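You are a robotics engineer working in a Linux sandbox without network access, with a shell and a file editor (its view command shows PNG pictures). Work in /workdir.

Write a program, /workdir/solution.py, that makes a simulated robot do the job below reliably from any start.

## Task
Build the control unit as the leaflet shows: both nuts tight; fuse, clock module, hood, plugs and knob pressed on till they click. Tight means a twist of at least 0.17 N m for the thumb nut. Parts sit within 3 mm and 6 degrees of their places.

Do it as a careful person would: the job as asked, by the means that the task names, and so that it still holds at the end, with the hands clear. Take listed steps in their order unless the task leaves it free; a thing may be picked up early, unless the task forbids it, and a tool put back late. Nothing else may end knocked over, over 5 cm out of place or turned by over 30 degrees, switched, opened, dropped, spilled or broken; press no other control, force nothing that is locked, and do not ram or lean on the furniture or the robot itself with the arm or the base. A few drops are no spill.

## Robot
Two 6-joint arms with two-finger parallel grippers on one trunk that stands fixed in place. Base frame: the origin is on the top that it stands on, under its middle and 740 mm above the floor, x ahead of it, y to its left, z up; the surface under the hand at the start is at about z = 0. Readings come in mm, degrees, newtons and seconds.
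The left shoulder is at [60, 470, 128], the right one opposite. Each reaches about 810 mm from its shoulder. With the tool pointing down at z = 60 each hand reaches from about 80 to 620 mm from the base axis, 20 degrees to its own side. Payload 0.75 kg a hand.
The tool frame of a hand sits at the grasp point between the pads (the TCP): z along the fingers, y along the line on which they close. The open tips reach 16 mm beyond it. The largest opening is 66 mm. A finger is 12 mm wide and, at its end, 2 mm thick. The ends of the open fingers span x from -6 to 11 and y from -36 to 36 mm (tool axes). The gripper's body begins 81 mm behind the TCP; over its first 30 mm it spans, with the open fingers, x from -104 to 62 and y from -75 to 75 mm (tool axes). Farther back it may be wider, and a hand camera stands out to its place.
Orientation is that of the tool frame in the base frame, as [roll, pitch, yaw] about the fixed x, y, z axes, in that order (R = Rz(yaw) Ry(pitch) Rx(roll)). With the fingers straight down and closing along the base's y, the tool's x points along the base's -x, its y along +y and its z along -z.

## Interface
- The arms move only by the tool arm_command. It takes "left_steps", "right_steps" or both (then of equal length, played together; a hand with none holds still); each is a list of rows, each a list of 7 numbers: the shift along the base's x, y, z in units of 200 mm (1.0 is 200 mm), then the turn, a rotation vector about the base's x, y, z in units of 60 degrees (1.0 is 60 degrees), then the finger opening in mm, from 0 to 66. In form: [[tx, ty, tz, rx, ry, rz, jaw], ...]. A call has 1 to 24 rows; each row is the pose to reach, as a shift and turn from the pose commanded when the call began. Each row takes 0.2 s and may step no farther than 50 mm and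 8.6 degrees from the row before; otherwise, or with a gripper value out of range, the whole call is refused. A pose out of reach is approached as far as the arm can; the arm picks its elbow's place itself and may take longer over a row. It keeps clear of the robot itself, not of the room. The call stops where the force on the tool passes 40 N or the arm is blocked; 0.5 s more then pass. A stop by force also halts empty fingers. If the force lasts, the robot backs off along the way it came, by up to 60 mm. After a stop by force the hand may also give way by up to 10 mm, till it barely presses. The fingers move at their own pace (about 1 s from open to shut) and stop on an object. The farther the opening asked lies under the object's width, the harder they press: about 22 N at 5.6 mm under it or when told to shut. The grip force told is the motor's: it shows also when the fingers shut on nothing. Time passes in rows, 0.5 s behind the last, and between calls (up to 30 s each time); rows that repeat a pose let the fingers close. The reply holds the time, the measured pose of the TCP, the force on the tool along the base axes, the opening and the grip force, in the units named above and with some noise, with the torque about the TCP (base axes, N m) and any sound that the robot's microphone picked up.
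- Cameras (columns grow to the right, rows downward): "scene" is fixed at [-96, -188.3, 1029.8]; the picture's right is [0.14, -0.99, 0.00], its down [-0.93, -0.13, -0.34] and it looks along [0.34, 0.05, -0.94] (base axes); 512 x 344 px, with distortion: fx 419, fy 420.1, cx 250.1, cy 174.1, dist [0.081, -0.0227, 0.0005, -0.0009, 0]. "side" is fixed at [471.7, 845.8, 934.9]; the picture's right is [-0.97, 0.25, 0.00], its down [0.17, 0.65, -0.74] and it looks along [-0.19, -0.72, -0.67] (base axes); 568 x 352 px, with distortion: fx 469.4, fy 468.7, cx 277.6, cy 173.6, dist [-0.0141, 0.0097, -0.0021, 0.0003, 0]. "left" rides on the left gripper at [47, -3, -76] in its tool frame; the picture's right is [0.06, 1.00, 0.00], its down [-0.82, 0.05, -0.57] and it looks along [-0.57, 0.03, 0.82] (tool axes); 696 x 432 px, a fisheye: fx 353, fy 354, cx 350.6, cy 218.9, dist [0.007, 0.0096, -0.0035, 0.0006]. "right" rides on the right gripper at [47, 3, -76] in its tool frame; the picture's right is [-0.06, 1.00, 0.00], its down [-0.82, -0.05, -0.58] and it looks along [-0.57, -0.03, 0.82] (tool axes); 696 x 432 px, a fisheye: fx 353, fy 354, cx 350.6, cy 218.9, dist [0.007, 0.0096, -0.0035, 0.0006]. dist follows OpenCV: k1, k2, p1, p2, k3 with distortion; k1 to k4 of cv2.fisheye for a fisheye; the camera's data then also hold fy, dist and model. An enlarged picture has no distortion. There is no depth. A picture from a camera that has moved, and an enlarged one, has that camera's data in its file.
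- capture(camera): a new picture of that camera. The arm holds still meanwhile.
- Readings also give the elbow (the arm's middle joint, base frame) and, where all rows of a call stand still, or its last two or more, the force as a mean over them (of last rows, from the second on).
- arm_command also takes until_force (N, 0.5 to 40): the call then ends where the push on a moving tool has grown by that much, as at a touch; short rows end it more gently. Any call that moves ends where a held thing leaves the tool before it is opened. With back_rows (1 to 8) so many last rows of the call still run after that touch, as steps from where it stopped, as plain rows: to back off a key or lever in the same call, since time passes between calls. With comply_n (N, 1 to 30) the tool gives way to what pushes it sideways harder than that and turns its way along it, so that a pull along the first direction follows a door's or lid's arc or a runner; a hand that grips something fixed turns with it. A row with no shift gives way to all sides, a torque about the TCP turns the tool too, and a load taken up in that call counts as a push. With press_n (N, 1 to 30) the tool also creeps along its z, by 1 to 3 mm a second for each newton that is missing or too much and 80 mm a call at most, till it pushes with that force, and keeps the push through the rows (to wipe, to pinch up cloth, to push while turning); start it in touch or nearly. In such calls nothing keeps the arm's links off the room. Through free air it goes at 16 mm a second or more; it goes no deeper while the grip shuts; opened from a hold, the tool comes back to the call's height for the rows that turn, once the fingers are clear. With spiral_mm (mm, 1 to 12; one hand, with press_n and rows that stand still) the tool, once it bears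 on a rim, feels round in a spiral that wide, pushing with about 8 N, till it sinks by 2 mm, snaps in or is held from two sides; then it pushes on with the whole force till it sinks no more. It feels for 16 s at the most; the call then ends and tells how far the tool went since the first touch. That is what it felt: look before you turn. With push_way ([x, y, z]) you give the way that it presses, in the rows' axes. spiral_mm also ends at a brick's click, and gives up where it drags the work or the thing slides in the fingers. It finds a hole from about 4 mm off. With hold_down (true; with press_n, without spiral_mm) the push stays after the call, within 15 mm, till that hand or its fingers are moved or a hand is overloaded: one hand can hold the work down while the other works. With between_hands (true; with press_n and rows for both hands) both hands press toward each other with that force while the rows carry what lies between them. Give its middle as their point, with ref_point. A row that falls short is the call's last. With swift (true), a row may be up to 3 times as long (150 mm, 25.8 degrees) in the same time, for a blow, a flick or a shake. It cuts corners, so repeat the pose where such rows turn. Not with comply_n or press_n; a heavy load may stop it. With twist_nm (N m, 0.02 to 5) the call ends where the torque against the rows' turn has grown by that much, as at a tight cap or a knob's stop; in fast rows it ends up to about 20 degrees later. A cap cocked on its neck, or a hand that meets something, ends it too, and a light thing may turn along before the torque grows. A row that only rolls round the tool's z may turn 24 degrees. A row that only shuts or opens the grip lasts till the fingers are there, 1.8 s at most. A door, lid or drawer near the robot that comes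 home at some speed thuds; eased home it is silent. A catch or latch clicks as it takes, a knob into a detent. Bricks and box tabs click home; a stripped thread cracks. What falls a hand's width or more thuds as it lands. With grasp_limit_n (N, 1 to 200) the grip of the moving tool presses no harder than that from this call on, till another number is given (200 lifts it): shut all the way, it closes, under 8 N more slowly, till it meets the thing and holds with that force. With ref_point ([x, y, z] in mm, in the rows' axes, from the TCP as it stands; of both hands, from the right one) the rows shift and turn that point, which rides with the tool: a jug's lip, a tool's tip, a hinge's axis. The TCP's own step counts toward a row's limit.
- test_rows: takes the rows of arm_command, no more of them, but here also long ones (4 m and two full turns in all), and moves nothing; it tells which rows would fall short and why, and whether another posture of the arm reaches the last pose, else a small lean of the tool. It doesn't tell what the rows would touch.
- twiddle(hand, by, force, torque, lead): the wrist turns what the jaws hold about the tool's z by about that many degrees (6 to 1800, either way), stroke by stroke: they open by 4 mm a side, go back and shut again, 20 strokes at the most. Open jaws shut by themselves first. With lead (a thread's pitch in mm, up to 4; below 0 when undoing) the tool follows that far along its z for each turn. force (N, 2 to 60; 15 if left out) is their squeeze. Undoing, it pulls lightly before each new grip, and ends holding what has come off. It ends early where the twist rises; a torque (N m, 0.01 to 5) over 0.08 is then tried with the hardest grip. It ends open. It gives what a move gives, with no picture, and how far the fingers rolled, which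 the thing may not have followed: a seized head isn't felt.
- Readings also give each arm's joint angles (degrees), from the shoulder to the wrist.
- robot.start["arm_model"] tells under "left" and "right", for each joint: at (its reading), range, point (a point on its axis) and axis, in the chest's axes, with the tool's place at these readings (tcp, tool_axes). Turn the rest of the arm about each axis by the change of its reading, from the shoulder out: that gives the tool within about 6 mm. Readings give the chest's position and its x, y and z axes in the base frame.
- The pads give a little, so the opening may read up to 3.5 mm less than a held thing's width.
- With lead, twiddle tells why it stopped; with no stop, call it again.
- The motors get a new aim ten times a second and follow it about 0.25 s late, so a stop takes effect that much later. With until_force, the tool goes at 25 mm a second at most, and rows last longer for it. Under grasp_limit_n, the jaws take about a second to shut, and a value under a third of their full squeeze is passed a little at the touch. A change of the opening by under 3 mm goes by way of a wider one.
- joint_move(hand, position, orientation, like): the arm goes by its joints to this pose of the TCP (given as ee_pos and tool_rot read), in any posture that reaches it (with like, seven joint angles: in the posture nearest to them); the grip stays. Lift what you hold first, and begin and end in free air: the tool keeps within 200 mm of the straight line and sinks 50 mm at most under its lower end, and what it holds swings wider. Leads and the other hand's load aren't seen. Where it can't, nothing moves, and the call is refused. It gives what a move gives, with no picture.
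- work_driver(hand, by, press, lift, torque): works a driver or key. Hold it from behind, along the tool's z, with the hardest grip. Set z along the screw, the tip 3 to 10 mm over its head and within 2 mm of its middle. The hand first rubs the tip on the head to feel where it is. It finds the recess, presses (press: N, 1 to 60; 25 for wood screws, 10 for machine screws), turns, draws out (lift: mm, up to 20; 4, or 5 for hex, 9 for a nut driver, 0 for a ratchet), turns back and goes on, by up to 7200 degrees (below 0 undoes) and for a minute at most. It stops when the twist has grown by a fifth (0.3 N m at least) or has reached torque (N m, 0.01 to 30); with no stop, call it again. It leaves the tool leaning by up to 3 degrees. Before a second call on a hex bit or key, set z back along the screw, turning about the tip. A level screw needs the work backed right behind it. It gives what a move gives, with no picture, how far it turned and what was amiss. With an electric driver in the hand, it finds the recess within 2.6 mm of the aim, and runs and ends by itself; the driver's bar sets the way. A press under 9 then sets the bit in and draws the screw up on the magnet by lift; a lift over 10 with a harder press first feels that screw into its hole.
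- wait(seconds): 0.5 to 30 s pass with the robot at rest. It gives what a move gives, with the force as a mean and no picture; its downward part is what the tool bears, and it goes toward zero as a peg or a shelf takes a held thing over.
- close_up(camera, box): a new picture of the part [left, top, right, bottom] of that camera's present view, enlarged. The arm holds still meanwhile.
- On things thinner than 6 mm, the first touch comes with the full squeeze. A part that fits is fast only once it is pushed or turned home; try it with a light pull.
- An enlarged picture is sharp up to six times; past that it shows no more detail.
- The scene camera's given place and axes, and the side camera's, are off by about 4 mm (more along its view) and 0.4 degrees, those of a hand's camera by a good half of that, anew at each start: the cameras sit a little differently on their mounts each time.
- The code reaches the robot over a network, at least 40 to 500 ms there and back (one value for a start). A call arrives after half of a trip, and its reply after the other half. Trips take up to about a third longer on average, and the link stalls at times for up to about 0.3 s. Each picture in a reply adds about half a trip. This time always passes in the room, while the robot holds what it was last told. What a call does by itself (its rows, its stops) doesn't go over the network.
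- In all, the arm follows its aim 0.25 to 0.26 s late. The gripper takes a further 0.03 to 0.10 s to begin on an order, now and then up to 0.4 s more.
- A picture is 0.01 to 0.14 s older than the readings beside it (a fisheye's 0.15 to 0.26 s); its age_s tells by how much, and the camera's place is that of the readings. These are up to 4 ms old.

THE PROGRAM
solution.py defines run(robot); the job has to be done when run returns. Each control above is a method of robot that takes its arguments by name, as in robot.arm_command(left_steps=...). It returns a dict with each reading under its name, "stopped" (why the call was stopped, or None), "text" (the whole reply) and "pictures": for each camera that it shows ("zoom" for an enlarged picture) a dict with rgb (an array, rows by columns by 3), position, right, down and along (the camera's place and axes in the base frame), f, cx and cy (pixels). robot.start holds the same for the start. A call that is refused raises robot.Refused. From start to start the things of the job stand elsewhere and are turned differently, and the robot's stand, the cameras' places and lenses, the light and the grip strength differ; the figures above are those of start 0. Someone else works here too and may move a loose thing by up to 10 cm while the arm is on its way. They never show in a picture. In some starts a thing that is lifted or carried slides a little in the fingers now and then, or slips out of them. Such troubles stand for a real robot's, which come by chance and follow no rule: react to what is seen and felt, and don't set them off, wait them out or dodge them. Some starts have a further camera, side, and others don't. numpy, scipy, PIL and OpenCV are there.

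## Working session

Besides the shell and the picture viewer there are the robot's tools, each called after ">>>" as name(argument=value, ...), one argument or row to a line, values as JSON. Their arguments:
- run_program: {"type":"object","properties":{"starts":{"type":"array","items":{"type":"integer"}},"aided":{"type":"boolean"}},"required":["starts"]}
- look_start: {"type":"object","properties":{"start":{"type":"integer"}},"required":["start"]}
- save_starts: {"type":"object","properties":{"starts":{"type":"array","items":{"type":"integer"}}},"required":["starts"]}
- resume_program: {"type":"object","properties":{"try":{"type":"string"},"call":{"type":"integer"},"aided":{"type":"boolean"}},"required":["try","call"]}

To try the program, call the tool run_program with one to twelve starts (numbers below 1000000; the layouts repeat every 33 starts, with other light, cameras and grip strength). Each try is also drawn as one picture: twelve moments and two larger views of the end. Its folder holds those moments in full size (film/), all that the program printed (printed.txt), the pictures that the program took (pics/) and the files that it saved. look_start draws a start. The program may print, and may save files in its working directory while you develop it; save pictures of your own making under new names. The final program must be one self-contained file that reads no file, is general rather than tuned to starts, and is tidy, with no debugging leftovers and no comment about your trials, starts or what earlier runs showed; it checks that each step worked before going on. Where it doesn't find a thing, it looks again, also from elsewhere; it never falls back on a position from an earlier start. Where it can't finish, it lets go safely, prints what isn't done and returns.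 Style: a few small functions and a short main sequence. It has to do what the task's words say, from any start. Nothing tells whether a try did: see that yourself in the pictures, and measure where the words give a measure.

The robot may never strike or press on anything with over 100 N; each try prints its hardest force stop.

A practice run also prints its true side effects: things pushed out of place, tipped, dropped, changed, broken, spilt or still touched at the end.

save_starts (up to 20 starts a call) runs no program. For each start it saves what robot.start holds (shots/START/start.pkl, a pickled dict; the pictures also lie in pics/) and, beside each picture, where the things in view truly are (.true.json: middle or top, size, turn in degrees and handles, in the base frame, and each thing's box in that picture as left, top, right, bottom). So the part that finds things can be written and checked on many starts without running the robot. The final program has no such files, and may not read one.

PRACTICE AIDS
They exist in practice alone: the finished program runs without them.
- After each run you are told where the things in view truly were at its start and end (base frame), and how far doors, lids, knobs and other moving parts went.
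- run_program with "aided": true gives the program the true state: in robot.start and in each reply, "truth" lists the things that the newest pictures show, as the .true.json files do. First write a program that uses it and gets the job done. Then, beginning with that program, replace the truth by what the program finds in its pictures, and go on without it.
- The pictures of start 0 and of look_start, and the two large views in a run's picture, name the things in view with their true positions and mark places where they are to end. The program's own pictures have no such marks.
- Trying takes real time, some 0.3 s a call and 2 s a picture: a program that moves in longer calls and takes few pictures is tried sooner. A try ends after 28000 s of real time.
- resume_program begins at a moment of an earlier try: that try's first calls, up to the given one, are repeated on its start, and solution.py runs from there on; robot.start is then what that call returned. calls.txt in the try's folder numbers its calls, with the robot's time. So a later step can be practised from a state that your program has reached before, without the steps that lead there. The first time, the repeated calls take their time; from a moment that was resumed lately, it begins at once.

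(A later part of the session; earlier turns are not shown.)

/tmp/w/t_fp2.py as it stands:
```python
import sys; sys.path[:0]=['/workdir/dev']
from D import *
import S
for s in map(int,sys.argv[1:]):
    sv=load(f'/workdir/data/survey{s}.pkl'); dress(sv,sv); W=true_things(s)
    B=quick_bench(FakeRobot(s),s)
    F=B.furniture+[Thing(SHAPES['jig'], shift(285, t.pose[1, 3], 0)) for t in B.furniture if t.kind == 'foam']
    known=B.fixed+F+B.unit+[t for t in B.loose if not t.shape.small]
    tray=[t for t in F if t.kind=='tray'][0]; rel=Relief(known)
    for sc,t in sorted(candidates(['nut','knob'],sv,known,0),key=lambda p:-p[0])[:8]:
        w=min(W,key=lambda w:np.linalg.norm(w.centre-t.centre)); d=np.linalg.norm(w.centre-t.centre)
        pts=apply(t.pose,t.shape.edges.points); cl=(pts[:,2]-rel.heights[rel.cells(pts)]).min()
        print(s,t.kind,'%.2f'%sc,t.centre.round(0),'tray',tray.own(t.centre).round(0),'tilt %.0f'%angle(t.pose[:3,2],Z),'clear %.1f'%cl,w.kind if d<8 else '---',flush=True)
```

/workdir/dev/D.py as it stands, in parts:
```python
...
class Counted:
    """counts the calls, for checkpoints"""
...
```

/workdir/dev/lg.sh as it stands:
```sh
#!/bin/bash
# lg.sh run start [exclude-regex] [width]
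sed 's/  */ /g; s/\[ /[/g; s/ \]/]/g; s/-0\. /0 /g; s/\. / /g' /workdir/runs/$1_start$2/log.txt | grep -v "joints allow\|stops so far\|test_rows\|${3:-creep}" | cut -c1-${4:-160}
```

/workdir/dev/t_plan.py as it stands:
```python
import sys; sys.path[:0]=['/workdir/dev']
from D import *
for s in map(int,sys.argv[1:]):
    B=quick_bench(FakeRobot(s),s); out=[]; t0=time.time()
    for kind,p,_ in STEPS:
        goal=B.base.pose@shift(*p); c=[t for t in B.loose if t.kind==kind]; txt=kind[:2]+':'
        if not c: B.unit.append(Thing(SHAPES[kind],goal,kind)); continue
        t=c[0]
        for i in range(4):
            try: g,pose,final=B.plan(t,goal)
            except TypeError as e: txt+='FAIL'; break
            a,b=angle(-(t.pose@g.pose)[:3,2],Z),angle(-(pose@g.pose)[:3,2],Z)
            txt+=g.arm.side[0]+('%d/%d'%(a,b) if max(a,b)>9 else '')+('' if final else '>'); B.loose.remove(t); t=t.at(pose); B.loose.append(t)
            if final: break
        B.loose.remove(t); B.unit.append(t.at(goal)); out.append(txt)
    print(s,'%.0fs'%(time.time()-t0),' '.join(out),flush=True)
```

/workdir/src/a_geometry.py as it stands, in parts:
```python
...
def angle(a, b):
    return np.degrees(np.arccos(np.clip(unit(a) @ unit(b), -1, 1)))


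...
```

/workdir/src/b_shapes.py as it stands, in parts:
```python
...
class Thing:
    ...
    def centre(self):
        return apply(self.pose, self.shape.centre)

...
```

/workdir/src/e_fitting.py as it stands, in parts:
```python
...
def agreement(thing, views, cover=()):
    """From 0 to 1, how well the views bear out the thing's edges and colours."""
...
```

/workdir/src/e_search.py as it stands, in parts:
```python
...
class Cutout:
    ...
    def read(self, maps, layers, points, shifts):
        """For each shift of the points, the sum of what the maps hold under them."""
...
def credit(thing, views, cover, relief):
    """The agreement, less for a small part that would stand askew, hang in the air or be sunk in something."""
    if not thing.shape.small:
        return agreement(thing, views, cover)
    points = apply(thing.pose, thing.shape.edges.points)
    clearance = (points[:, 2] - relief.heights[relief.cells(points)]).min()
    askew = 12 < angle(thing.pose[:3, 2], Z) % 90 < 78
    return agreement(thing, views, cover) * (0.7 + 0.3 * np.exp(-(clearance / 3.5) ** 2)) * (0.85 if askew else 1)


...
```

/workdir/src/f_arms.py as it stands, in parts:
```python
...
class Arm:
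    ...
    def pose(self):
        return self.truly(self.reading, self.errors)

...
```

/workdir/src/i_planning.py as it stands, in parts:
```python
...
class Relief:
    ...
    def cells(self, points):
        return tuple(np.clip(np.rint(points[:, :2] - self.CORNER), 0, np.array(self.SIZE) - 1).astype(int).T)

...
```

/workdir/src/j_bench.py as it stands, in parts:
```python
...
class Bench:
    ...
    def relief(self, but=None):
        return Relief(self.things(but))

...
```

```bash
cd /workdir && python3 - <<'E'
import sys; sys.path.insert(0,'dev')
from ed import *
print(open('dev/ed.py').read())
f='src/e_search.py'
s=open(f).read()
s=s.replace("""    askew = 12 < angle(thing.pose[:3, 2], Z) % 90 < 78
    return agreement(thing, views, cover) * (0.7 + 0.3 * np.exp(-(clearance / 3.5) ** 2)) * (0.85 if askew else 1)""",
"""    askew = 12 < angle(thing.pose[:3, 2], Z) % 90 < 78
    buried = thing.centre[2] < relief.heights[relief.cells(thing.centre[None])][0]
    return agreement(thing, views, cover) * (0.7 + 0.3 * np.exp(-(clearance / 3.5) ** 2)) * 0.85 ** askew * 0.4 ** buried""")
open(f,'w').write(s)
E
cat > solution.py <<'E'
import sys; sys.path[:0]=['/workdir/dev']
import D,S
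def run(robot):
    S.DEV_LIMIT=2; S.DEV_UNTIL=15
    S.run(D.Counted(robot))
E
cd /tmp/w; python3 t_fp2.py 1 7 | head -20; python3 /workdir/dev/t_plan.py 0 | tail -20
```

```text
def sub(f,a,b,c=1):
    s=open(f).read(); assert a in s,(f,a); open(f,'w').write(s.replace(a,b) if c==0 else s.replace(a,b,c))
def between(f,a,b,new):
    s=open(f).read(); i=s.index(a); j=s.index(b,i) if b else len(s); open(f,'w').write(s[:i]+new+s[j:])

1 nut 0.53 [ 234. -102.    6.] tray [ -87. -190.    6.] tilt 0 clear -0.2 nut
1 nut 0.40 [220.  91.  21.] tray [-103.    3.   21.] tilt 0 clear -0.1 nut
1 knob 0.40 [ 457. -104.    8.] tray [ 136. -191.    8.] tilt 0 clear -0.2 knob
1 knob 0.39 [ 457. -104.    8.] tray [ 136. -191.    8.] tilt 0 clear -0.2 knob
1 knob 0.37 [ 234. -101.    8.] tray [ -87. -189.    7.] tilt 180 clear -0.1 nut
1 knob 0.24 [221.  90.  22.] tray [-102.    2.   21.] tilt 180 clear -0.7 nut
1 nut 0.20 [ 458. -105.    6.] tray [ 137. -191.    6.] tilt 0 clear -0.8 knob
1 nut 0.20 [ 367. -361.   10.] tray [  48. -448.    9.] tilt 90 clear -5.6 ---
7 nut 0.46 [486. 199.   6.] tray [172.  60.   9.] tilt 0 clear -0.8 nut
7 nut 0.44 [ 237. -202.   11.] tray [ -77. -342.   13.] tilt 57 clear -0.3 nut
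7 knob 0.41 [178. 132.  10.] tray [-135.   -7.   11.] tilt 90 clear -0.6 knob
7 nut 0.31 [179. 133.   6.] tray [-135.   -7.    7.] tilt 0 clear -0.3 knob
7 knob 0.31 [486. 199.   7.] tray [172.  60.  11.] tilt 180 clear -0.9 nut
7 knob 0.25 [ 237. -203.   13.] tray [ -77. -343.   15.] tilt 126 clear -2.2 nut
7 nut 0.19 [342. 187.   8.] tray [28. 47. 10.] tilt 78 clear -16.5 ---
7 nut 0.14 [ 174. -229.   15.] tray [-139. -368.   17.] tilt 101 clear -6.3 ---
0 7s su:r fu:r>l34/54 sp:l sp:l lo:r cl:r11/11 sp:r sp:l di:r nu:l nu:r ho:r gr:r or:l kn:r
```

>>> run_program(
  starts=[1,3,4,5,7,8,10,11,12,13],
  aided=true,
)

```text
start 1: the program ran to its end; ended at 2098 s after 1376 calls; force stops 0; side effects: none; picture: runs/023_start1/film.png
truly, at the start (base frame, mm): control unit base middle [113.0, -42.0, 36.0], turned 98.0 degrees; supply board middle [158.0, -283.0, 9.0], turned -105.0 degrees; logic board middle [420.0, -290.0, 21.0], turned 72.0 degrees; display board middle [247.0, -293.0, 29.0], turned -94.0 degrees; spacer middle [353.0, -139.0, 11.0], turned 176.0 degrees; spacer middle [318.0, -195.0, 11.0], turned -123.0 degrees; spacer middle [418.0, 179.0, 11.0], turned 150.0 degrees; spacer middle [307.0, -212.0, 7.0], turned 174.0 degrees; thumb nut middle [234.0, -102.0, 7.0], turned -156.0 degrees; thumb nut middle [219.0, 91.0, 21.0], turned 101.0 degrees; blade fuse middle [318.0, 172.0, 3.0], turned -27.0 degrees; clock module middle [544.0, 195.0, 9.0], turned 65.0 degrees; terminal plug middle [119.0, 105.0, 13.0], turned -74.0 degrees; terminal plug middle [350.0, -94.0, 13.0], turned 16.0 degrees; control knob middle [457.0, -103.0, 8.0], turned 71.0 degrees; control unit hood middle [309.0, -532.0, 38.0], turned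 114.0 degrees
truly, at the end (base frame, mm): control unit base middle [109.0, -48.0, 36.0], turned 95.0 degrees; supply board middle [109.0, -48.0, 24.0], turned 95.0 degrees; logic board middle [109.0, -47.0, 47.0], turned 95.0 degrees; display board middle [109.0, -47.0, 78.0], turned 95.0 degrees; spacer middle [101.0, 14.0, 28.0], turned -147.0 degrees; spacer middle [111.0, -110.0, 28.0], turned 59.0 degrees; spacer middle [112.0, -110.0, 51.0], turned -54.0 degrees; thumb nut middle [111.0, -110.0, 70.0], turned -175.0 degrees; thumb nut middle [101.0, 14.0, 70.0], turned 145.0 degrees; blade fuse middle [105.0, -40.0, 28.0], turned -85.0 degrees; clock module middle [106.0, -43.0, 51.0], turned 94.0 degrees; terminal plug middle [97.0, -63.0, 86.0], turned -85.0 degrees; terminal plug middle [94.0, -29.0, 85.0], turned -86.0 degrees; control knob middle [119.0, -28.0, 92.0], turned 150.0 degrees; control unit hood middle [109.0, -48.0, 45.0], turned 95.0 degrees; power board holder middle [275.0, 430.0, 14.0], turned -90.0 degrees
calibration [[-0.43  0.4  -0.74  0.31 -0.17  0.84  0.15 -2.73 -0.33  0.09 -0.05  0.   -0.55  0.75 -0.24]
 [-0.68  0.01  0.21  1.37  0.29  1.05 -1.42  0.26 -2.47  0.1  -0.09 -0.06  0.55 -0.75  0.24]] 2337 3839
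clock module: the clock module is not where it was
nut: the nut does not get tight
The control unit is built.

start 3: the program ran to its end; ended at 2027 s after 1156 calls; force stops 0; side effects: none; picture: runs/023_start3/film.png
truly, at the start (base frame, mm): control unit base middle [260.0, -43.0, 36.0], turned -88.0 degrees; supply board middle [171.0, -299.0, 18.0], turned -174.0 degrees; logic board middle [377.0, -63.0, 8.0], turned -71.0 degrees; display board middle [97.0, -160.0, 16.0], turned -95.0 degrees; spacer middle [153.0, 102.0, 11.0], turned 30.0 degrees; spacer middle [273.0, 73.0, 25.0], turned 95.0 degrees; spacer middle [460.0, 250.0, 11.0], turned -97.0 degrees; spacer middle [292.0, -158.0, 11.0], turned -126.0 degrees; thumb nut middle [502.0, 216.0, 7.0], turned -116.0 degrees; thumb nut middle [158.0, -11.0, 7.0], turned -10.0 degrees; blade fuse middle [466.0, 23.0, 3.0], turned -106.0 degrees; clock module middle [409.0, 89.0, 17.0], turned -90.0 degrees; terminal plug middle [487.0, 165.0, 13.0], turned -171.0 degrees; terminal plug middle [333.0, 40.0, 13.0], turned -180.0 degrees; control knob middle [182.0, 192.0, 8.0], turned 138.0 degrees; control unit hood middle [266.0, -463.0, 38.0], turned 137.0 degrees
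truly, at the end (base frame, mm): control unit base middle [274.0, -56.0, 36.0], turned -94.0 degrees; supply board middle [274.0, -56.0, 24.0], turned -94.0 degrees; logic board middle [273.0, -56.0, 47.0], turned -94.0 degrees; display board middle [273.0, -56.0, 78.0], turned -94.0 degrees; spacer middle [281.0, 6.0, 51.0], turned 58.0 degrees; spacer middle [281.0, 5.0, 28.0], turned 84.0 degrees; spacer middle [273.0, -118.0, 28.0], turned -128.0 degrees; spacer middle [272.0, -118.0, 51.0], turned -132.0 degrees; thumb nut middle [281.0, 6.0, 70.0], turned 51.0 degrees; thumb nut middle [272.0, -118.0, 70.0], turned -67.0 degrees; clock module middle [276.0, -61.0, 51.0], turned -94.0 degrees; terminal plug middle [288.0, -43.0, 85.0], turned 86.0 degrees; terminal plug middle [286.0, -77.0, 86.0], turned -93.0 degrees; control knob middle [261.0, -75.0, 92.0], turned 62.0 degrees; control unit hood middle [274.0, -56.0, 45.0], turned -94.0 degrees; buzzer middle [295.0, 285.0, 16.0], turned 0.0 degrees
calibration [[ 0.47  0.18 -0.47 -2.62 -2.03 -2.27 -1.34  2.36  0.77  0.16  0.05 -0.01 -0.37  1.92 -0.91]
 [-1.22  0.18  0.03  2.81 -1.23 -6.51 -1.36  2.01  1.02  0.34 -0.02 -0.09  0.37 -1.92  0.91]] 3047 5403
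orange plug: the orange plug is not home
The control unit is built.

start 4: the program ran to its end; ended at 1901 s after 1258 calls; force stops 0; side effects: none; picture: runs/023_start4/film.png
truly, at the start (base frame, mm): control unit base middle [264.0, -51.0, 36.0], turned -98.0 degrees; supply board middle [226.0, -240.0, 22.0], turned -88.0 degrees; logic board middle [304.0, -238.0, 21.0], turned -88.0 degrees; display board middle [56.0, -252.0, 23.0], turned 156.0 degrees; spacer middle [193.0, 269.0, 11.0], turned -74.0 degrees; spacer middle [389.0, 255.0, 23.0], turned -94.0 degrees; spacer middle [197.0, 189.0, 7.0], turned -92.0 degrees; spacer middle [335.0, 49.0, 11.0], turned 21.0 degrees; thumb nut middle [103.0, 100.0, 7.0], turned 169.0 degrees; thumb nut middle [364.0, -87.0, 7.0], turned -92.0 degrees; blade fuse middle [156.0, 33.0, 3.0], turned 70.0 degrees; clock module middle [291.0, 54.0, 7.0], turned 180.0 degrees; terminal plug middle [98.0, -61.0, 13.0], turned 79.0 degrees; terminal plug middle [382.0, 11.0, 13.0], turned 173.0 degrees; control knob middle [170.0, -171.0, 11.0], turned 142.0 degrees; control unit hood middle [315.0, -434.0, 38.0], turned 109.0 degrees
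truly, at the end (base frame, mm): control unit base middle [272.0, -51.0, 36.0], turned -104.0 degrees; supply board middle [273.0, -50.0, 24.0], turned -104.0 degrees; logic board middle [273.0, -50.0, 47.0], turned -104.0 degrees; display board middle [272.0, -51.0, 78.0], turned -104.0 degrees; spacer middle [260.0, -112.0, 51.0], turned -87.0 degrees; spacer middle [290.0, 9.0, 51.0], turned -159.0 degrees; spacer middle [290.0, 9.0, 28.0], turned 4.0 degrees; spacer middle [260.0, -111.0, 28.0], turned 53.0 degrees; thumb nut middle [260.0, -112.0, 70.0], turned 175.0 degrees; thumb nut middle [290.0, 9.0, 70.0], turned 157.0 degrees; blade fuse middle [274.0, -59.0, 27.0], turned 76.0 degrees; clock module middle [275.0, -55.0, 51.0], turned -104.0 degrees; terminal plug middle [289.0, -39.0, 85.0], turned 76.0 degrees; terminal plug middle [281.0, -73.0, 85.0], turned -103.0 degrees; control knob middle [257.0, -67.0, 92.0], turned -162.0 degrees; control unit hood middle [272.0, -51.0, 45.0], turned -104.0 degrees
calibration [[ 0.6  -0.15  0.06 -1.38  2.4  -0.91 -0.41  1.37  1.43  0.08 -0.1  -0.09  0.86  0.56  0.98]
 [ 1.13 -0.18 -0.   -2.48  0.36  2.32  2.29 -0.07 -3.25  0.15  0.02  0.04 -0.86 -0.56 -0.98]] 2475 3897
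supply board: the unit is not where it was
supply board: the unit is not where it was
The control unit is built.

start 5: the program ran to its end; ended at 1521 s after 1025 calls; force stops 0; side effects: none; picture: runs/023_start5/film.png
truly, at the start (base frame, mm): control unit base middle [364.0, -66.0, 36.0], turned -172.0 degrees; supply board middle [243.0, -183.0, 9.0], turned 18.0 degrees; logic board middle [393.0, -305.0, 21.0], turned -90.0 degrees; display board middle [144.0, -289.0, 18.0], turned 0.0 degrees; spacer middle [142.0, -19.0, 11.0], turned 8.0 degrees; spacer middle [362.0, -154.0, 11.0], turned 152.0 degrees; spacer middle [269.0, 170.0, 7.0], turned -2.0 degrees; spacer middle [455.0, 198.0, 11.0], turned 92.0 degrees; thumb nut middle [131.0, 116.0, 7.0], turned -150.0 degrees; thumb nut middle [430.0, -172.0, 7.0], turned 84.0 degrees; blade fuse middle [174.0, -50.0, 3.0], turned -113.0 degrees; clock module middle [515.0, 190.0, 9.0], turned 65.0 degrees; terminal plug middle [510.0, 103.0, 13.0], turned -146.0 degrees; terminal plug middle [408.0, 176.0, 10.0], turned -79.0 degrees; control knob middle [324.0, 106.0, 22.0], turned 97.0 degrees; control unit hood middle [292.0, -522.0, 38.0], turned -101.0 degrees
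truly, at the end (base frame, mm): control unit base middle [363.0, -51.0, 36.0], turned 158.0 degrees; supply board middle [362.0, -51.0, 24.0], turned 158.0 degrees; logic board middle [363.0, -52.0, 47.0], turned 158.0 degrees; display board middle [362.0, -51.0, 78.0], turned 158.0 degrees; spacer middle [305.0, -31.0, 51.0], turned -75.0 degrees; spacer middle [304.0, -31.0, 28.0], turned 140.0 degrees; spacer middle [418.0, -77.0, 51.0], turned -164.0 degrees; spacer middle [419.0, -78.0, 28.0], turned 7.0 degrees; thumb nut middle [131.0, -12.0, 7.0], turned -134.0 degrees; thumb nut middle [419.0, -77.0, 73.0], turned 164.0 degrees; blade fuse middle [354.0, -51.0, 28.0], turned 158.0 degrees; clock module middle [358.0, -53.0, 51.0], turned -22.0 degrees; terminal plug middle [510.0, 103.0, 13.0], turned -146.0 degrees; terminal plug middle [408.0, 176.0, 10.0], turned -79.0 degrees; control knob middle [324.0, 106.0, 22.0], turned 97.0 degrees; control unit hood middle [292.0, -522.0, 38.0], turned -101.0 degrees
calibration [[ 0.08  0.11 -0.44  1.14  1.92  3.55 -0.67 -0.97  2.59  0.16 -0.06 -0.   -0.01  0.44 -0.52]
 [-0.11 -0.12  0.23  1.77 -1.39  4.3  -3.55  0.93 -0.84  0.03 -0.03  0.    0.01 -0.44  0.52]] 3292 5347
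nut: the unit is not where it was
nut: the nut does not go in
nut: the unit is not where it was
Not done: nut, nut, hood, green plug, orange plug, knob

start 7: the program ran to its end; ended at 1972 s after 1306 calls; force stops 0; side effects: none; picture: runs/023_start7/film.png
truly, at the start (base frame, mm): control unit base middle [292.0, -48.0, 36.0], turned 90.0 degrees; supply board middle [92.0, -253.0, 9.0], turned 154.0 degrees; logic board middle [410.0, -342.0, 16.0], turned 94.0 degrees; display board middle [152.0, -43.0, 16.0], turned 58.0 degrees; spacer middle [159.0, 158.0, 11.0], turned 81.0 degrees; spacer middle [431.0, 44.0, 11.0], turned -54.0 degrees; spacer middle [198.0, 259.0, 7.0], turned -178.0 degrees; spacer middle [321.0, 107.0, 25.0], turned -136.0 degrees; thumb nut middle [495.0, 198.0, 7.0], turned -76.0 degrees; thumb nut middle [244.0, -204.0, 15.0], turned 156.0 degrees; blade fuse middle [414.0, -70.0, 3.0], turned 48.0 degrees; clock module middle [377.0, -127.0, 9.0], turned -168.0 degrees; terminal plug middle [95.0, 172.0, 13.0], turned -170.0 degrees; terminal plug middle [388.0, 25.0, 13.0], turned -92.0 degrees; control knob middle [187.0, 131.0, 11.0], turned -98.0 degrees; control unit hood middle [275.0, -441.0, 38.0], turned 94.0 degrees
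truly, at the end (base frame, mm): control unit base middle [307.0, -40.0, 36.0], turned 69.0 degrees; supply board middle [307.0, -40.0, 24.0], turned 69.0 degrees; logic board middle [307.0, -41.0, 47.0], turned 69.0 degrees; display board middle [307.0, -41.0, 78.0], turned 69.0 degrees; spacer middle [327.0, 19.0, 28.0], turned 104.0 degrees; spacer middle [327.0, 18.0, 51.0], turned -92.0 degrees; spacer middle [281.0, -97.0, 51.0], turned 51.0 degrees; spacer middle [281.0, -97.0, 28.0], turned 161.0 degrees; thumb nut middle [281.0, -97.0, 70.0], turned 171.0 degrees; thumb nut middle [326.0, 18.0, 70.0], turned 120.0 degrees; blade fuse middle [307.0, -31.0, 27.0], turned 69.0 degrees; clock module middle [306.0, -36.0, 51.0], turned -111.0 degrees; terminal plug middle [288.0, -50.0, 85.0], turned 69.0 degrees; terminal plug middle [301.0, -18.0, 85.0], turned -112.0 degrees; control knob middle [324.0, -27.0, 92.0], turned -77.0 degrees; control unit hood middle [307.0, -40.0, 45.0], turned 69.0 degrees
calibration [[ 0.69 -0.01  0.1  -2.01  2.32  1.08  2.2   1.51 -0.22  0.09 -0.04 -0.04 -0.33  1.72 -0.12]
 [-1.35 -0.    0.4   4.74  1.01 -0.35  0.7   3.69  3.09  0.25  0.01 -0.03  0.33 -1.72  0.12]] 2747 4682
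fuse: the fuse is not where it was
knob: the knob does not go in
The control unit is built.

start 8: the program ran to its end; ended at 1831 s after 1033 calls; force stops 0; side effects: none; picture: runs/023_start8/film.png
truly, at the start (base frame, mm): control unit base middle [243.0, -109.0, 36.0], turned -16.0 degrees; supply board middle [177.0, -328.0, 22.0], turned -81.0 degrees; logic board middle [254.0, -315.0, 21.0], turned -81.0 degrees; display board middle [252.0, -509.0, 16.0], turned -88.0 degrees; spacer middle [351.0, 173.0, 11.0], turned 93.0 degrees; spacer middle [441.0, -105.0, 11.0], turned -180.0 degrees; spacer middle [185.0, 87.0, 11.0], turned 6.0 degrees; spacer middle [372.0, -59.0, 11.0], turned -44.0 degrees; thumb nut middle [146.0, 234.0, 7.0], turned 157.0 degrees; thumb nut middle [77.0, 99.0, 7.0], turned 0.0 degrees; blade fuse middle [112.0, -57.0, 3.0], turned -7.0 degrees; clock module middle [480.0, 164.0, 9.0], turned -158.0 degrees; terminal plug middle [372.0, -178.0, 13.0], turned -83.0 degrees; terminal plug middle [245.0, 172.0, 13.0], turned -46.0 degrees; control knob middle [284.0, 175.0, 8.0], turned 171.0 degrees; control unit hood middle [390.0, -478.0, 38.0], turned -114.0 degrees
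truly, at the end (base frame, mm): control unit base middle [252.0, -97.0, 36.0], turned -18.0 degrees; supply board middle [251.0, -97.0, 24.0], turned -18.0 degrees; logic board middle [252.0, -97.0, 47.0], turned -18.0 degrees; display board middle [252.0, -97.0, 78.0], turned -18.0 degrees; spacer middle [194.0, -75.0, 28.0], turned 14.0 degrees; spacer middle [312.0, -113.0, 51.0], turned -145.0 degrees; spacer middle [194.0, -75.0, 51.0], turned -16.0 degrees; spacer middle [312.0, -113.0, 28.0], turned -15.0 degrees; thumb nut middle [194.0, -75.0, 70.0], turned 63.0 degrees; thumb nut middle [312.0, -113.0, 70.0], turned -95.0 degrees; blade fuse middle [260.0, -97.0, 28.0], turned 162.0 degrees; clock module middle [257.0, -95.0, 51.0], turned 163.0 degrees; terminal plug middle [242.0, -80.0, 85.0], turned -17.0 degrees; terminal plug middle [274.0, -90.0, 85.0], turned -18.0 degrees; control knob middle [266.0, -114.0, 92.0], turned 103.0 degrees; control unit hood middle [252.0, -97.0, 45.0], turned -18.0 degrees
calibration [[-0.33  0.36 -0.27 -0.31 -0.96 -3.17 -1.21  2.55  0.84  0.21 -0.02 -0.06  0.12 -0.53  0.43]
 [ 0.57  0.45 -0.19 -3.    0.31 -1.95 -0.49  0.27  3.65 -0.08 -0.15 -0.12 -0.12  0.53 -0.43]] 2755 4493
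The control unit is built.

start 10: the program ran to its end; ended at 2172 s after 1180 calls; force stops 0; side effects: none; picture: runs/023_start10/film.png
truly, at the start (base frame, mm): control unit base middle [248.0, -37.0, 36.0], turned -115.0 degrees; supply board middle [164.0, -301.0, 9.0], turned -93.0 degrees; logic board middle [366.0, -242.0, 12.0], turned -178.0 degrees; display board middle [244.0, -252.0, 29.0], turned -88.0 degrees; spacer middle [368.0, 246.0, 11.0], turned 43.0 degrees; spacer middle [177.0, 217.0, 11.0], turned -125.0 degrees; spacer middle [142.0, -16.0, 11.0], turned 135.0 degrees; spacer middle [213.0, 231.0, 11.0], turned 75.0 degrees; thumb nut middle [351.0, 16.0, 7.0], turned -35.0 degrees; thumb nut middle [386.0, -64.0, 7.0], turned 1.0 degrees; blade fuse middle [149.0, 39.0, 3.0], turned -126.0 degrees; clock module middle [107.0, 172.0, 9.0], turned 129.0 degrees; terminal plug middle [490.0, 180.0, 13.0], turned 32.0 degrees; terminal plug middle [539.0, 184.0, 13.0], turned 154.0 degrees; control knob middle [419.0, -174.0, 10.0], turned 0.0 degrees; control unit hood middle [363.0, -464.0, 38.0], turned -15.0 degrees
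truly, at the end (base frame, mm): control unit base middle [240.0, -45.0, 36.0], turned -127.0 degrees; supply board middle [241.0, -45.0, 24.0], turned -127.0 degrees; logic board middle [240.0, -45.0, 47.0], turned -127.0 degrees; display board middle [240.0, -45.0, 78.0], turned -127.0 degrees; terminal plug middle [260.0, -42.0, 85.0], turned 53.0 degrees; terminal plug middle [240.0, -69.0, 86.0], turned 53.0 degrees; control knob middle [220.0, -54.0, 92.0], turned 39.0 degrees; control unit hood middle [240.0, -45.0, 45.0], turned -127.0 degrees; buzzer middle [295.0, 285.0, 16.0], turned 0.0 degrees; power relay middle [355.0, 285.0, 22.0], turned 0.0 degrees; small capacitor middle [240.0, 285.0, 22.0], turned -90.0 degrees; power board holder middle [275.0, 480.0, 14.0], turned -90.0 degrees; narrow parts block middle [325.0, 285.0, 6.0], turned -90.0 degrees; heat sink middle [415.0, 285.0, 28.0], turned -90.0 degrees; board rest middle [322.0, -250.0, 7.0], turned -88.0 degrees; small parts block middle [321.0, 138.0, 7.0], turned -90.0 degrees
calibration [[ 0.93 -0.17  0.11 -1.27  1.37 -0.36 -2.91  1.98  0.79 -0.02 -0.04 -0.05  0.6   1.31  0.65]
 [ 0.26 -0.04 -0.12  1.12 -1.61  2.42  3.17  0.68 -5.19  0.13 -0.15 -0.09 -0.6  -1.31 -0.65]] 2682 4107
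display board: no display board is to be seen
knob: the knob is not where it was
The control unit is built.

start 11: the program ran to its end; ended at 745 s after 348 calls; force stops 0; side effects: none; picture: runs/023_start11/film.png
truly, at the start (base frame, mm): control unit base middle [244.0, -46.0, 36.0], turned -94.0 degrees; supply board middle [146.0, -253.0, 9.0], turned 94.0 degrees; logic board middle [384.0, -203.0, 21.0], turned 92.0 degrees; display board middle [140.0, 9.0, 16.0], turned -115.0 degrees; spacer middle [480.0, 204.0, 11.0], turned 35.0 degrees; spacer middle [457.0, 116.0, 11.0], turned 95.0 degrees; spacer middle [323.0, -123.0, 11.0], turned 176.0 degrees; spacer middle [169.0, -111.0, 11.0], turned -150.0 degrees; thumb nut middle [141.0, 171.0, 7.0], turned 170.0 degrees; thumb nut middle [366.0, 239.0, 7.0], turned -73.0 degrees; blade fuse middle [419.0, 221.0, 3.0], turned 150.0 degrees; clock module middle [467.0, -211.0, 9.0], turned -141.0 degrees; terminal plug middle [349.0, -30.0, 13.0], turned 96.0 degrees; terminal plug middle [545.0, 240.0, 13.0], turned -24.0 degrees; control knob middle [397.0, -19.0, 8.0], turned -51.0 degrees; control unit hood middle [344.0, -459.0, 38.0], turned 163.0 degrees
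truly, at the end (base frame, mm): control unit base middle [243.0, -48.0, 36.0], turned -94.0 degrees; supply board middle [243.0, -49.0, 24.0], turned -93.0 degrees; logic board middle [384.0, -203.0, 21.0], turned 92.0 degrees; display board middle [140.0, 9.0, 16.0], turned -115.0 degrees; spacer middle [480.0, 204.0, 11.0], turned 35.0 degrees; spacer middle [457.0, 116.0, 11.0], turned 95.0 degrees; spacer middle [323.0, -123.0, 11.0], turned 176.0 degrees; spacer middle [169.0, -111.0, 11.0], turned -150.0 degrees; thumb nut middle [141.0, 171.0, 7.0], turned 170.0 degrees; thumb nut middle [366.0, 239.0, 7.0], turned -73.0 degrees; blade fuse middle [244.0, -48.0, 28.0], turned 87.0 degrees; clock module middle [467.0, -211.0, 9.0], turned -141.0 degrees; terminal plug middle [349.0, -30.0, 13.0], turned 96.0 degrees; terminal plug middle [545.0, 240.0, 13.0], turned -24.0 degrees; control knob middle [397.0, -19.0, 8.0], turned -51.0 degrees; control unit hood middle [344.0, -459.0, 38.0], turned 163.0 degrees
calibration [[-0.38  0.29 -0.2   1.74 -0.35 -0.84 -0.77  1.98  1.88  0.03 -0.4  -0.31  0.23 -0.88  0.5 ]
 [ 0.85  0.23 -0.43 -1.72 -1.05  0.19 -1.84 -1.68 -1.78  0.02 -0.23 -0.14 -0.23  0.88 -0.5 ]] 2280 4011
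fuse: the fuse is not home
fuse: the fuse is not where it was
fuse: the fuse is not where it was
Not done: fuse, spacer, spacer, logic board, clock module, spacer, spacer, display board, nut, nut, hood, green plug, orange plug, knob

start 12: the program ran to its end; ended at 1068 s after 549 calls; force stops 0; side effects: none; picture: runs/023_start12/film.png
truly, at the start (base frame, mm): control unit base middle [248.0, -126.0, 36.0], turned 128.0 degrees; supply board middle [297.0, -307.0, 22.0], turned -88.0 degrees; logic board middle [375.0, -304.0, 21.0], turned -88.0 degrees; display board middle [209.0, -450.0, 18.0], turned -88.0 degrees; spacer middle [365.0, -125.0, 11.0], turned -63.0 degrees; spacer middle [378.0, -15.0, 25.0], turned -126.0 degrees; spacer middle [149.0, -248.0, 11.0], turned 85.0 degrees; spacer middle [148.0, -103.0, 11.0], turned -153.0 degrees; thumb nut middle [116.0, -29.0, 7.0], turned 90.0 degrees; thumb nut middle [451.0, -101.0, 7.0], turned -157.0 degrees; blade fuse middle [408.0, -184.0, 3.0], turned 115.0 degrees; clock module middle [173.0, 25.0, 9.0], turned -119.0 degrees; terminal plug middle [164.0, 131.0, 13.0], turned 126.0 degrees; terminal plug middle [203.0, 123.0, 13.0], turned -162.0 degrees; control knob middle [443.0, -236.0, 8.0], turned -31.0 degrees; control unit hood middle [424.0, -506.0, 38.0], turned -89.0 degrees
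truly, at the end (base frame, mm): control unit base middle [249.0, -125.0, 36.0], turned 128.0 degrees; supply board middle [249.0, -126.0, 24.0], turned 128.0 degrees; logic board middle [249.0, -126.0, 47.0], turned 128.0 degrees; display board middle [209.0, -450.0, 18.0], turned -88.0 degrees; spacer middle [209.0, -79.0, 51.0], turned -25.0 degrees; spacer middle [285.0, -176.0, 28.0], turned -129.0 degrees; spacer middle [285.0, -176.0, 51.0], turned 94.0 degrees; spacer middle [208.0, -78.0, 28.0], turned -167.0 degrees; thumb nut middle [116.0, -29.0, 7.0], turned 90.0 degrees; thumb nut middle [451.0, -101.0, 7.0], turned -157.0 degrees; blade fuse middle [242.0, -121.0, 28.0], turned 128.0 degrees; clock module middle [244.0, -124.0, 51.0], turned 128.0 degrees; terminal plug middle [164.0, 131.0, 13.0], turned 126.0 degrees; terminal plug middle [203.0, 123.0, 13.0], turned -162.0 degrees; control knob middle [443.0, -236.0, 8.0], turned -31.0 degrees; control unit hood middle [424.0, -506.0, 38.0], turned -89.0 degrees
calibration [[-0.51  0.03 -0.36 -0.34 -2.12 -1.91  1.48  1.29 -6.43  0.16 -0.12 -0.12 -0.44  0.28  0.42]
 [-0.36  0.04 -0.42 -0.7   1.12  1.64  1.45  1.32 -1.17  0.09 -0.09 -0.06  0.44 -0.28 -0.42]] 3404 5453
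display board: there is no way to grasp the display board
display board: there is no way to grasp the display board
display board: there is no way to grasp the display board
Not done: display board, nut, nut, hood, green plug, orange plug, knob

start 13: the program ran to its end; ended at 188 s after 113 calls; force stops 0; side effects: none; picture: runs/023_start13/film.png
truly, at the start (base frame, mm): control unit base middle [273.0, -9.0, 36.0], turned -93.0 degrees; supply board middle [387.0, 23.0, 9.0], turned -106.0 degrees; logic board middle [277.0, -288.0, 21.0], turned 159.0 degrees; display board middle [185.0, -28.0, 16.0], turned 82.0 degrees; spacer middle [413.0, 202.0, 25.0], turned 74.0 degrees; spacer middle [294.0, 175.0, 25.0], turned 169.0 degrees; spacer middle [464.0, 203.0, 11.0], turned 87.0 degrees; spacer middle [250.0, -120.0, 11.0], turned -125.0 degrees; thumb nut middle [507.0, 266.0, 7.0], turned -78.0 degrees; thumb nut middle [216.0, 217.0, 21.0], turned -54.0 degrees; blade fuse middle [110.0, 212.0, 3.0], turned -39.0 degrees; clock module middle [476.0, -37.0, 9.0], turned 76.0 degrees; terminal plug middle [351.0, 276.0, 13.0], turned -76.0 degrees; terminal plug middle [75.0, 211.0, 13.0], turned 89.0 degrees; control knob middle [306.0, 270.0, 8.0], turned -118.0 degrees; control unit hood middle [374.0, -429.0, 38.0], turned -16.0 degrees
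truly, at the end (base frame, mm): control unit base middle [273.0, -9.0, 36.0], turned -93.0 degrees; supply board middle [387.0, 23.0, 9.0], turned -106.0 degrees; logic board middle [277.0, -288.0, 21.0], turned 159.0 degrees; display board middle [185.0, -28.0, 16.0], turned 82.0 degrees; spacer middle [413.0, 202.0, 25.0], turned 74.0 degrees; spacer middle [294.0, 175.0, 25.0], turned 169.0 degrees; spacer middle [464.0, 203.0, 11.0], turned 87.0 degrees; spacer middle [250.0, -120.0, 11.0], turned -125.0 degrees; thumb nut middle [507.0, 266.0, 7.0], turned -78.0 degrees; thumb nut middle [216.0, 217.0, 21.0], turned -54.0 degrees; blade fuse middle [110.0, 212.0, 3.0], turned -39.0 degrees; clock module middle [476.0, -37.0, 9.0], turned 76.0 degrees; terminal plug middle [351.0, 276.0, 13.0], turned -76.0 degrees; terminal plug middle [75.0, 211.0, 13.0], turned 89.0 degrees; control knob middle [306.0, 270.0, 8.0], turned -118.0 degrees; control unit hood middle [374.0, -429.0, 38.0], turned -16.0 degrees
supply board: the right arm was stopped: stopped in row 4 (right hand): the arm was blocked (upper arm on something outside); the commanded pose is now the measured one
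supply board: the right arm was stopped: stopped in row 4 (right hand): the arm was blocked (upper arm on something outside); the commanded pose is now the measured one
supply board: the right arm was stopped: stopped in row 5 (right hand): the arm was blocked (upper arm on something outside); the commanded pose is now the measured one
Not done: supply board, fuse, spacer, spacer, logic board, clock module, spacer, spacer, display board, nut, nut, hood, green plug, orange plug, knob
```

```bash
cd /workdir; cp -r src bak/src_run023; for s in 8 3; do echo "== $s"; dev/lg.sh 023 $s "creep\|bear" | grep -A400 "^checkpoint 9" | grep -B400 "^checkpoint 11" | grep -v "track\|examine\|hover\|shut\|in hand\|guide\|close in" | cut -c1-130; done
```

```text
== 8
checkpoint 9 call 449 clock 769.00
probe [0 0.5 5 0.1 0.4 -0.2] [3.2 3.3] [1.0, -5.1, 7.7]
home 5.02 [1.0, -5.1, 7.7]
placed [0.1 0.2 5.4 -0.2 0.1 -3.4] 0.83 0.63 [p73]
nut 330 [0.1 0 5.9 0.1 0.1 -0.] 0.65 base:-17.0 nut:82.0:76.0 nut:0.0:7.0 [p75]
 grip [0 0.1 0.2 0 0 0.3] 22.70 [0.2, 0.1, 5.3] 0.030
 rolled 328.81 -1.57 [1.9, 2.4, 7.9] 0.100
nut 330 [-0.1 0 3.7 -0.2 0.2 0.] 0.80 base:-17.0 nut:109.0:75.0 nut:0.0:7.0 [p77]
 grip [-0.2 -0.1 -0.2 -0.1 0.1 -0.1] 22.50 [-0.1, 1.4, 5.7] 0.090
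 rolled 329.28 -1.35 [-0.8, 1.9, 8.7] 0.120
nut 330 [-0.1 0 2.8 -0.2 0.1 0.] 0.80 base:-17.0 nut:139.0:74.0 nut:0.0:7.0 [p79]
 grip [0.2 0.5 -1.5 -0.1 -0.2 -0.2] 22.30 [1.3, 2.3, 5.5] 0.070
 rolled 329.15 -1.26 [-0.2, 0.2, 5.2] 0.090
nut 330 [-0.1 0 1.9 -0.2 0.4 0.] 0.82 base:-17.0 nut:167.0:73.0 nut:0.0:7.0 [p81]
 grip [0.2 0.1 -0.4 0.3 0.2 1.] 22.20 [1.1, -0.4, 3.7] 0.010
 rolled 329.31 -0.92 [0.7, 0.6, 9.0] 0.130
nut 330 [0 0 0.8 -0.2 0.2 0.] 0.82 base:-17.0 nut:-163.0:72.0 nut:0.0:7.0 [p83]
 grip [0.1 0.5 -0.2 0 -0.1 0.9] 22.10 [1.7, 1.5, 5.6] -0.090
 pressed -0.18 [-1.4, -2.5, 15.3] -0.020
 crept 314.47 -1.81 [0.8, -0.1, 13.8] 0.120
nut 330 [0 -0.1 -0.1 -0.2 0.3 0.] 0.81 base:-18.0 nut:-118.0:72.0 nut:0.0:7.0 [p85]
 grip [0.2 0.7 -1.4 0.2 -0.1 -0.7] 22.70 [1.8, 2.1, 5.4] -0.010
 pressed -0.11 [0.0, -3.6, 16.0] 0.010
 crept 314.56 -1.42 [0.4, 0.4, 12.7] 0.130
nut 330 [0.1 0 -0.8 -0.2 0.2 0.] 0.80 base:-18.0 nut:-72.0:71.0 nut:0.0:7.0 [p87]
 grip [0.2 0.5 -0.1 0.1 0.3 1.2] 22.30 [-1.2, 0.5, 6.0] -0.050
 pressed -0.11 [-0.8, -0.9, 14.1] -0.030
 crept 210.96 -0.97 [-1.9, -5.0, 11.0] 0.210
 tighten 213.59 -0.99 [-1.4, -3.4, 14.7] 0.180
 tighten 216.94 -0.98 [-2.3, -3.0, 15.1] 0.210
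 tighten 219.42 -1.00 [-1.3, -2.8, 13.8] 0.230
 tighten 222.65 -1.00 [-1.2, -3.6, 13.9] 0.240
 tighten 225.56 -1.00 [-2.0, -3.3, 13.9] 0.340
placed [0 0.2 -0.3 -0.6 1.6 -1.6] 0.74 0.46 [p89]
checkpoint 10 call 627 clock 1108.30
probe [0.7 0.4 4.8 -1.1 0.2 0.3] [3.3 3.6] [0.0, 0.1, 10.3]
home 4.81 [0.0, 0.1, 10.3]
placed [0.1 1.1 5.5 2.7 1.7 -3.1] 0.67 0.62 [p96]
nut 330 [0.3 0.3 4.7 -0.1 -0.2 -0.] 0.72 base:-19.0 nut:62.0:70.0 nut:-75.0:76.0 [p98]
 grip [-0.3 -0.3 -0.1 0.3 0.1 -0.4] 22.70 [-1.6, -1.2, 2.0] -0.060
 rolled 328.67 -1.45 [1.7, 2.8, 9.0] 0.050
nut 330 [0.1 0.3 3.1 -0.2 0.2 0.] 0.79 base:-19.0 nut:62.0:70.0 nut:-44.0:75.0 [p100]
 grip [-0.2 -0.1 -0.3 0 0.1 0.7] 22.50 [0.2, -0.5, 4.7] 0.050
 rolled 329.19 -1.12 [0.7, 1.4, 7.4] 0.070
nut 330 [0 0.3 2 -0.2 0.2 -0.] 0.78 base:-19.0 nut:62.0:70.0 nut:-13.0:74.0 [p102]
 grip [0 0 -0.1 0.1 0.2 1.1] 23.10 [-1.0, -1.3, 2.7] -0.090
 rolled 329.25 -1.14 [0.3, 0.8, 8.2] 0.120
nut 330 [0 0.3 1.4 -0.4 0.3 0.] 0.82 base:-19.0 nut:62.0:70.0 nut:17.0:73.0 [p104]
 grip [0.2 0.6 -0.7 0.1 0.2 -0.1] 22.50 [1.3, 2.1, 2.2] -0.040
 rolled 329.47 -0.94 [2.5, 2.3, 6.7] 0.060
nut 330 [0 0.4 0.5 -0.4 0.2 -0.] 0.79 base:-19.0 nut:62.0:70.0 nut:48.0:72.0 [p106]
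 grip [0.5 0.3 -0.4 0.4 0 1.] 22.70 [1.6, 3.7, 7.5] -0.010
 pressed -0.11 [-1.6, -1.6, 15.6] 0.010
 crept 314.25 -2.01 [-1.8, -1.3, 10.0] 0.140
nut 330 [0 0.3 -0.6 -0.4 0.3 -0.] 0.77 base:-19.0 nut:62.0:70.0 nut:95.0:72.0 [p108]
 grip [0.5 0.6 0 0 0.1 0.1] 22.40 [-0.3, 0.4, 3.5] 0.000
 pressed -0.21 [-0.9, -1.1, 15.7] -0.020
 crept 314.29 -1.76 [0.5, 1.5, 13.5] 0.140
nut 330 [0 0.3 -1.4 -0.4 0.5 -0.] 0.82 base:-19.0 nut:62.0:70.0 nut:137.0:71.0 [p110]
 grip [0.6 0.5 -0.6 0.1 0.2 1.3] 22.90 [-1.6, -0.7, 3.7] -0.050
 pressed 0.18 [-1.6, -1.7, 14.8] -0.040
 crept 211.10 -0.78 [-2.9, -3.6, 11.9] 0.220
 tighten 213.88 -0.89 [-4.4, -3.5, 16.5] 0.210
 tighten 216.66 -0.90 [-3.2, -4.2, 16.4] 0.220
 tighten 219.89 -0.90 [-1.6, -1.8, 17.0] 0.260
 tighten 222.66 -1.00 [-2.7, -2.1, 17.2] 0.270
 tighten 225.86 -1.01 [-1.2, -3.3, 15.4] 0.180
 tighten 228.68 -1.41 [-2.8, -2.5, 16.2] 0.200
nut 330 [0.1 0.3 -1.8 -0.4 0.3 -0.] 0.83 base:-18.0 nut:63.0:70.0 nut:-87.0:70.0 [p112]
 grip [0.6 1.1 -0.3 0 0.1 0.6] 22.40 [1.7, 1.0, 5.5] -0.050
 pressed -0.11 [-1.0, -2.6, 17.7] 0.060
 ** stopped in row 3 (right hand): the torque grew by the amount asked; the commanded pose is now the measured one
 crept 2.39 0.02 [0.3, 2.0, 1.1] -0.220
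 tighten 3.76 -0.39 [-4.1, -4.0, 11.5] 0.290
 tighten 6.72 -0.38 [-1.8, -5.3, 12.3] 0.340
placed [0.2 0.5 -1.1 -0.1 0.6 2.8] 0.72 0.57 [p114]
checkpoint 11 call 817 clock 1466.00
== 3
checkpoint 9 call 528 clock 878.60
probe [0.6 -0.2 4.8 -0.9 0.3 0.8] [3.2 3.5] [1.0, -1.3, 8.1]
home 4.88 [1.0, -1.3, 8.1]
placed [0.1 0.5 5.3 0.3 -0.1 0.8] 0.75 0.66 [p73]
nut 330 [0.1 0.3 5.9 -0.1 0 0.] 0.70 base:-88.0 nut:-178.0:76.0 nut:-10.0:7.0 [p75]
 grip [0.8 -0.1 -0.5 -0.3 -0.5 0.4] 22.60 [1.0, -3.2, 5.8] -0.020
 rolled 329.30 -1.23 [2.2, -3.8, 10.1] 0.060
nut 330 [-0.1 0.5 3.9 -0.1 0.1 0.] 0.78 base:-88.0 nut:-150.0:75.0 nut:-10.0:7.0 [p77]
 grip [1.8 -1.6 -0.6 0.2 0.3 0.9] 22.60 [2.2, -6.1, 4.1] 0.050
 rolled 329.65 -1.25 [1.8, -6.1, 4.0] 0.070
nut 330 [-0.1 0.4 3.3 0 -0.1 -0.] 0.79 base:-88.0 nut:-120.0:74.0 nut:-10.0:7.0 [p79]
 grip [0.4 -1 -0.3 0 0 1.4] 22.50 [2.6, -1.2, 3.1] -0.070
 rolled 328.92 -1.12 [3.0, -5.3, 6.9] 0.070
nut 330 [0 0.4 2.6 0 0 -0.] 0.78 base:-88.0 nut:-90.0:73.0 nut:-10.0:7.0 [p81]
 grip [0.1 -0.6 0.4 0.5 0.1 0.1] 22.50 [0.7, -0.4, 0.5] 0.060
 rolled 329.33 -1.37 [2.8, -4.0, 5.9] 0.080
nut 330 [0 0.5 1.4 -0.1 0.1 -0.] 0.75 base:-88.0 nut:-61.0:72.0 nut:-10.0:7.0 [p83]
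 grip [0.5 -0.9 0.4 0.3 0.2 0.1] 22.30 [1.7, -3.9, 3.5] 0.050
 rolled 329.26 -1.12 [0.7, -1.6, 5.0] 0.120
nut 330 [0.1 0.4 0.6 0 0.1 -0.] 0.71 base:-88.0 nut:-31.0:72.0 nut:-10.0:7.0 [p85]
 grip [0.1 0.6 0.1 1 0.1 -0.] 22.60 [0.5, -1.9, -0.1] 0.060
 pressed -0.29 [-1.9, 6.2, 16.9] -0.040
 crept 314.24 -2.20 [0.3, -1.7, 13.5] 0.070
nut 330 [0.2 0.4 -0.2 -0.1 0.2 -0.] 0.72 base:-89.0 nut:13.0:71.0 nut:-10.0:7.0 [p87]
 grip [0.1 0.9 -2.1 1 0.5 -0.5] 22.70 [3.6, -10.7, -0.3] 0.020
 pressed 0.07 [-1.2, 1.7, 16.6] -0.070
 crept 313.25 -2.80 [0.0, -0.9, 14.3] 0.250
 tighten 316.75 -2.90 [0.1, -1.0, 12.9] 0.240
 tighten 319.47 -2.87 [0.1, -0.2, 12.4] 0.180
 tighten 322.47 -2.87 [-0.6, 0.0, 11.8] 0.170
 tighten 325.61 -2.85 [-0.4, 0.3, 10.0] 0.210
 tighten 328.57 -2.84 [0.3, 1.6, 11.1] 0.220
 tighten 330.96 -2.85 [-1.6, 2.1, 10.3] 0.210
nut 330 [0.4 0.4 -0.7 0 0.4 0.] 0.79 base:-90.0 nut:55.0:70.0 nut:-10.0:7.0 [p89]
 grip [1 -1.4 -1.5 0.3 0.1 1.3] 22.40 [1.0, -3.9, 4.4] 0.070
 pressed -0.27 [-0.2, 0.0, 14.5] -0.110
 ** stopped in row 3 (left hand): the torque grew by the amount asked; the commanded pose is now the measured one
 crept 3.26 -0.82 [-1.7, 0.9, -1.6] -0.300
 tighten 4.69 -1.13 [-1.2, 2.9, 13.1] 0.250
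 tighten 7.54 -1.39 [-1.6, 1.5, 12.8] 0.300
 tighten 10.59 -1.79 [-3.2, 3.2, 13.6] 0.330
placed [0.7 0.5 -0.9 0.2 -0.5 4.6] 0.73 0.52 [p91]
checkpoint 10 call 726 clock 1244.70
probe [1 0 5.7 0.3 -0.2 0.4] [2.5 2.4] [1.2, 1.4, 11.6]
home 5.73 [1.2, 1.4, 11.6]
placed [0.5 0.1 6.1 -1.2 0.4 -1.8] 0.80 0.51 [p98]
nut 330 [0.3 0.4 4.8 -0.1 0 -0.] 0.68 base:-90.0 nut:55.0:70.0 nut:-38.0:76.0 [p100]
 grip [-1.1 -0.9 -0.9 -0.1 -0.2 0.] 23.00 [-1.5, -2.9, 1.7] -0.050
 rolled 328.49 -1.71 [0.0, -0.1, 9.0] 0.060
nut 330 [0.6 0.4 4.2 -0.5 0.2 -0.] 0.77 base:-90.0 nut:55.0:70.0 nut:-7.0:75.0 [p102]
 grip [-0.2 0.3 -0.5 0.2 0.1 0.6] 22.70 [0.2, -1.1, 4.0] 0.050
 rolled 329.52 -1.39 [1.6, 1.8, 10.2] 0.100
nut 330 [0.6 0.5 3.7 -0.4 0.6 0.] 0.75 base:-90.0 nut:55.0:70.0 nut:24.0:74.0 [p104]
 grip [-0.3 -0.6 -1.7 -0.3 0.1 1.3] 23.10 [1.2, 2.6, 4.1] 0.000
 rolled 329.06 -1.41 [1.0, 0.2, 8.9] 0.100
nut 330 [0.6 0.3 2.6 -0.3 0.6 0.] 0.75 base:-94.0 nut:51.0:70.0 nut:54.0:73.0 [p106]
 grip [0.3 0.7 -0.4 -0.1 -0.1 0.] 23.20 [-0.9, -0.6, 3.9] 0.010
 rolled 329.82 -1.29 [1.4, 1.3, 9.2] 0.060
nut 330 [0.6 0.4 1.8 -0.3 0.2 0.] 0.74 base:-94.0 nut:51.0:70.0 nut:85.0:72.0 [p108]
 grip [1 0.7 -0.1 0.4 -0.1 -0.1] 22.90 [-1.0, 1.5, 4.9] 0.050
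 rolled 329.62 -1.72 [0.5, 1.5, 3.9] 0.030
nut 330 [0.7 0.4 0.7 -0.3 0.5 0.] 0.76 base:-94.0 nut:51.0:70.0 nut:116.0:72.0 [p110]
 grip [0.7 0.5 -0.3 0.3 -0.2 1.2] 22.80 [0.3, 1.1, 4.7] -0.020
 pressed -0.57 [-2.8, -2.6, 18.2] -0.050
 crept 314.55 -2.35 [-1.1, -0.9, 10.1] 0.060
nut 330 [0.6 0.4 0 -0.3 0.2 0.] 0.76 base:-94.0 nut:51.0:70.0 nut:164.0:71.0 [p112]
 grip [0.8 1.1 -1.4 0 0.1 1.] 22.70 [-0.6, 1.9, 4.8] 0.020
 pressed -0.07 [-1.1, -0.9, 15.7] -0.030
 crept 210.69 -1.36 [-3.3, -4.0, 11.4] 0.210
 tighten 213.72 -1.46 [-3.3, -3.7, 16.9] 0.260
 tighten 216.60 -1.46 [-3.5, -3.6, 17.7] 0.200
 tighten 219.71 -1.55 [-1.9, -1.7, 17.1] 0.230
 tighten 222.72 -1.55 [-1.5, -2.0, 14.5] 0.270
 tighten 225.24 -1.54 [-2.2, -1.2, 15.9] 0.260
 tighten 228.15 -1.64 [-3.1, -5.7, 14.7] 0.370
placed [0.3 0.6 -0.8 -0.9 1.3 -4.3] 0.72 0.54 [p114]
checkpoint 11 call 893 clock 1547.90
```

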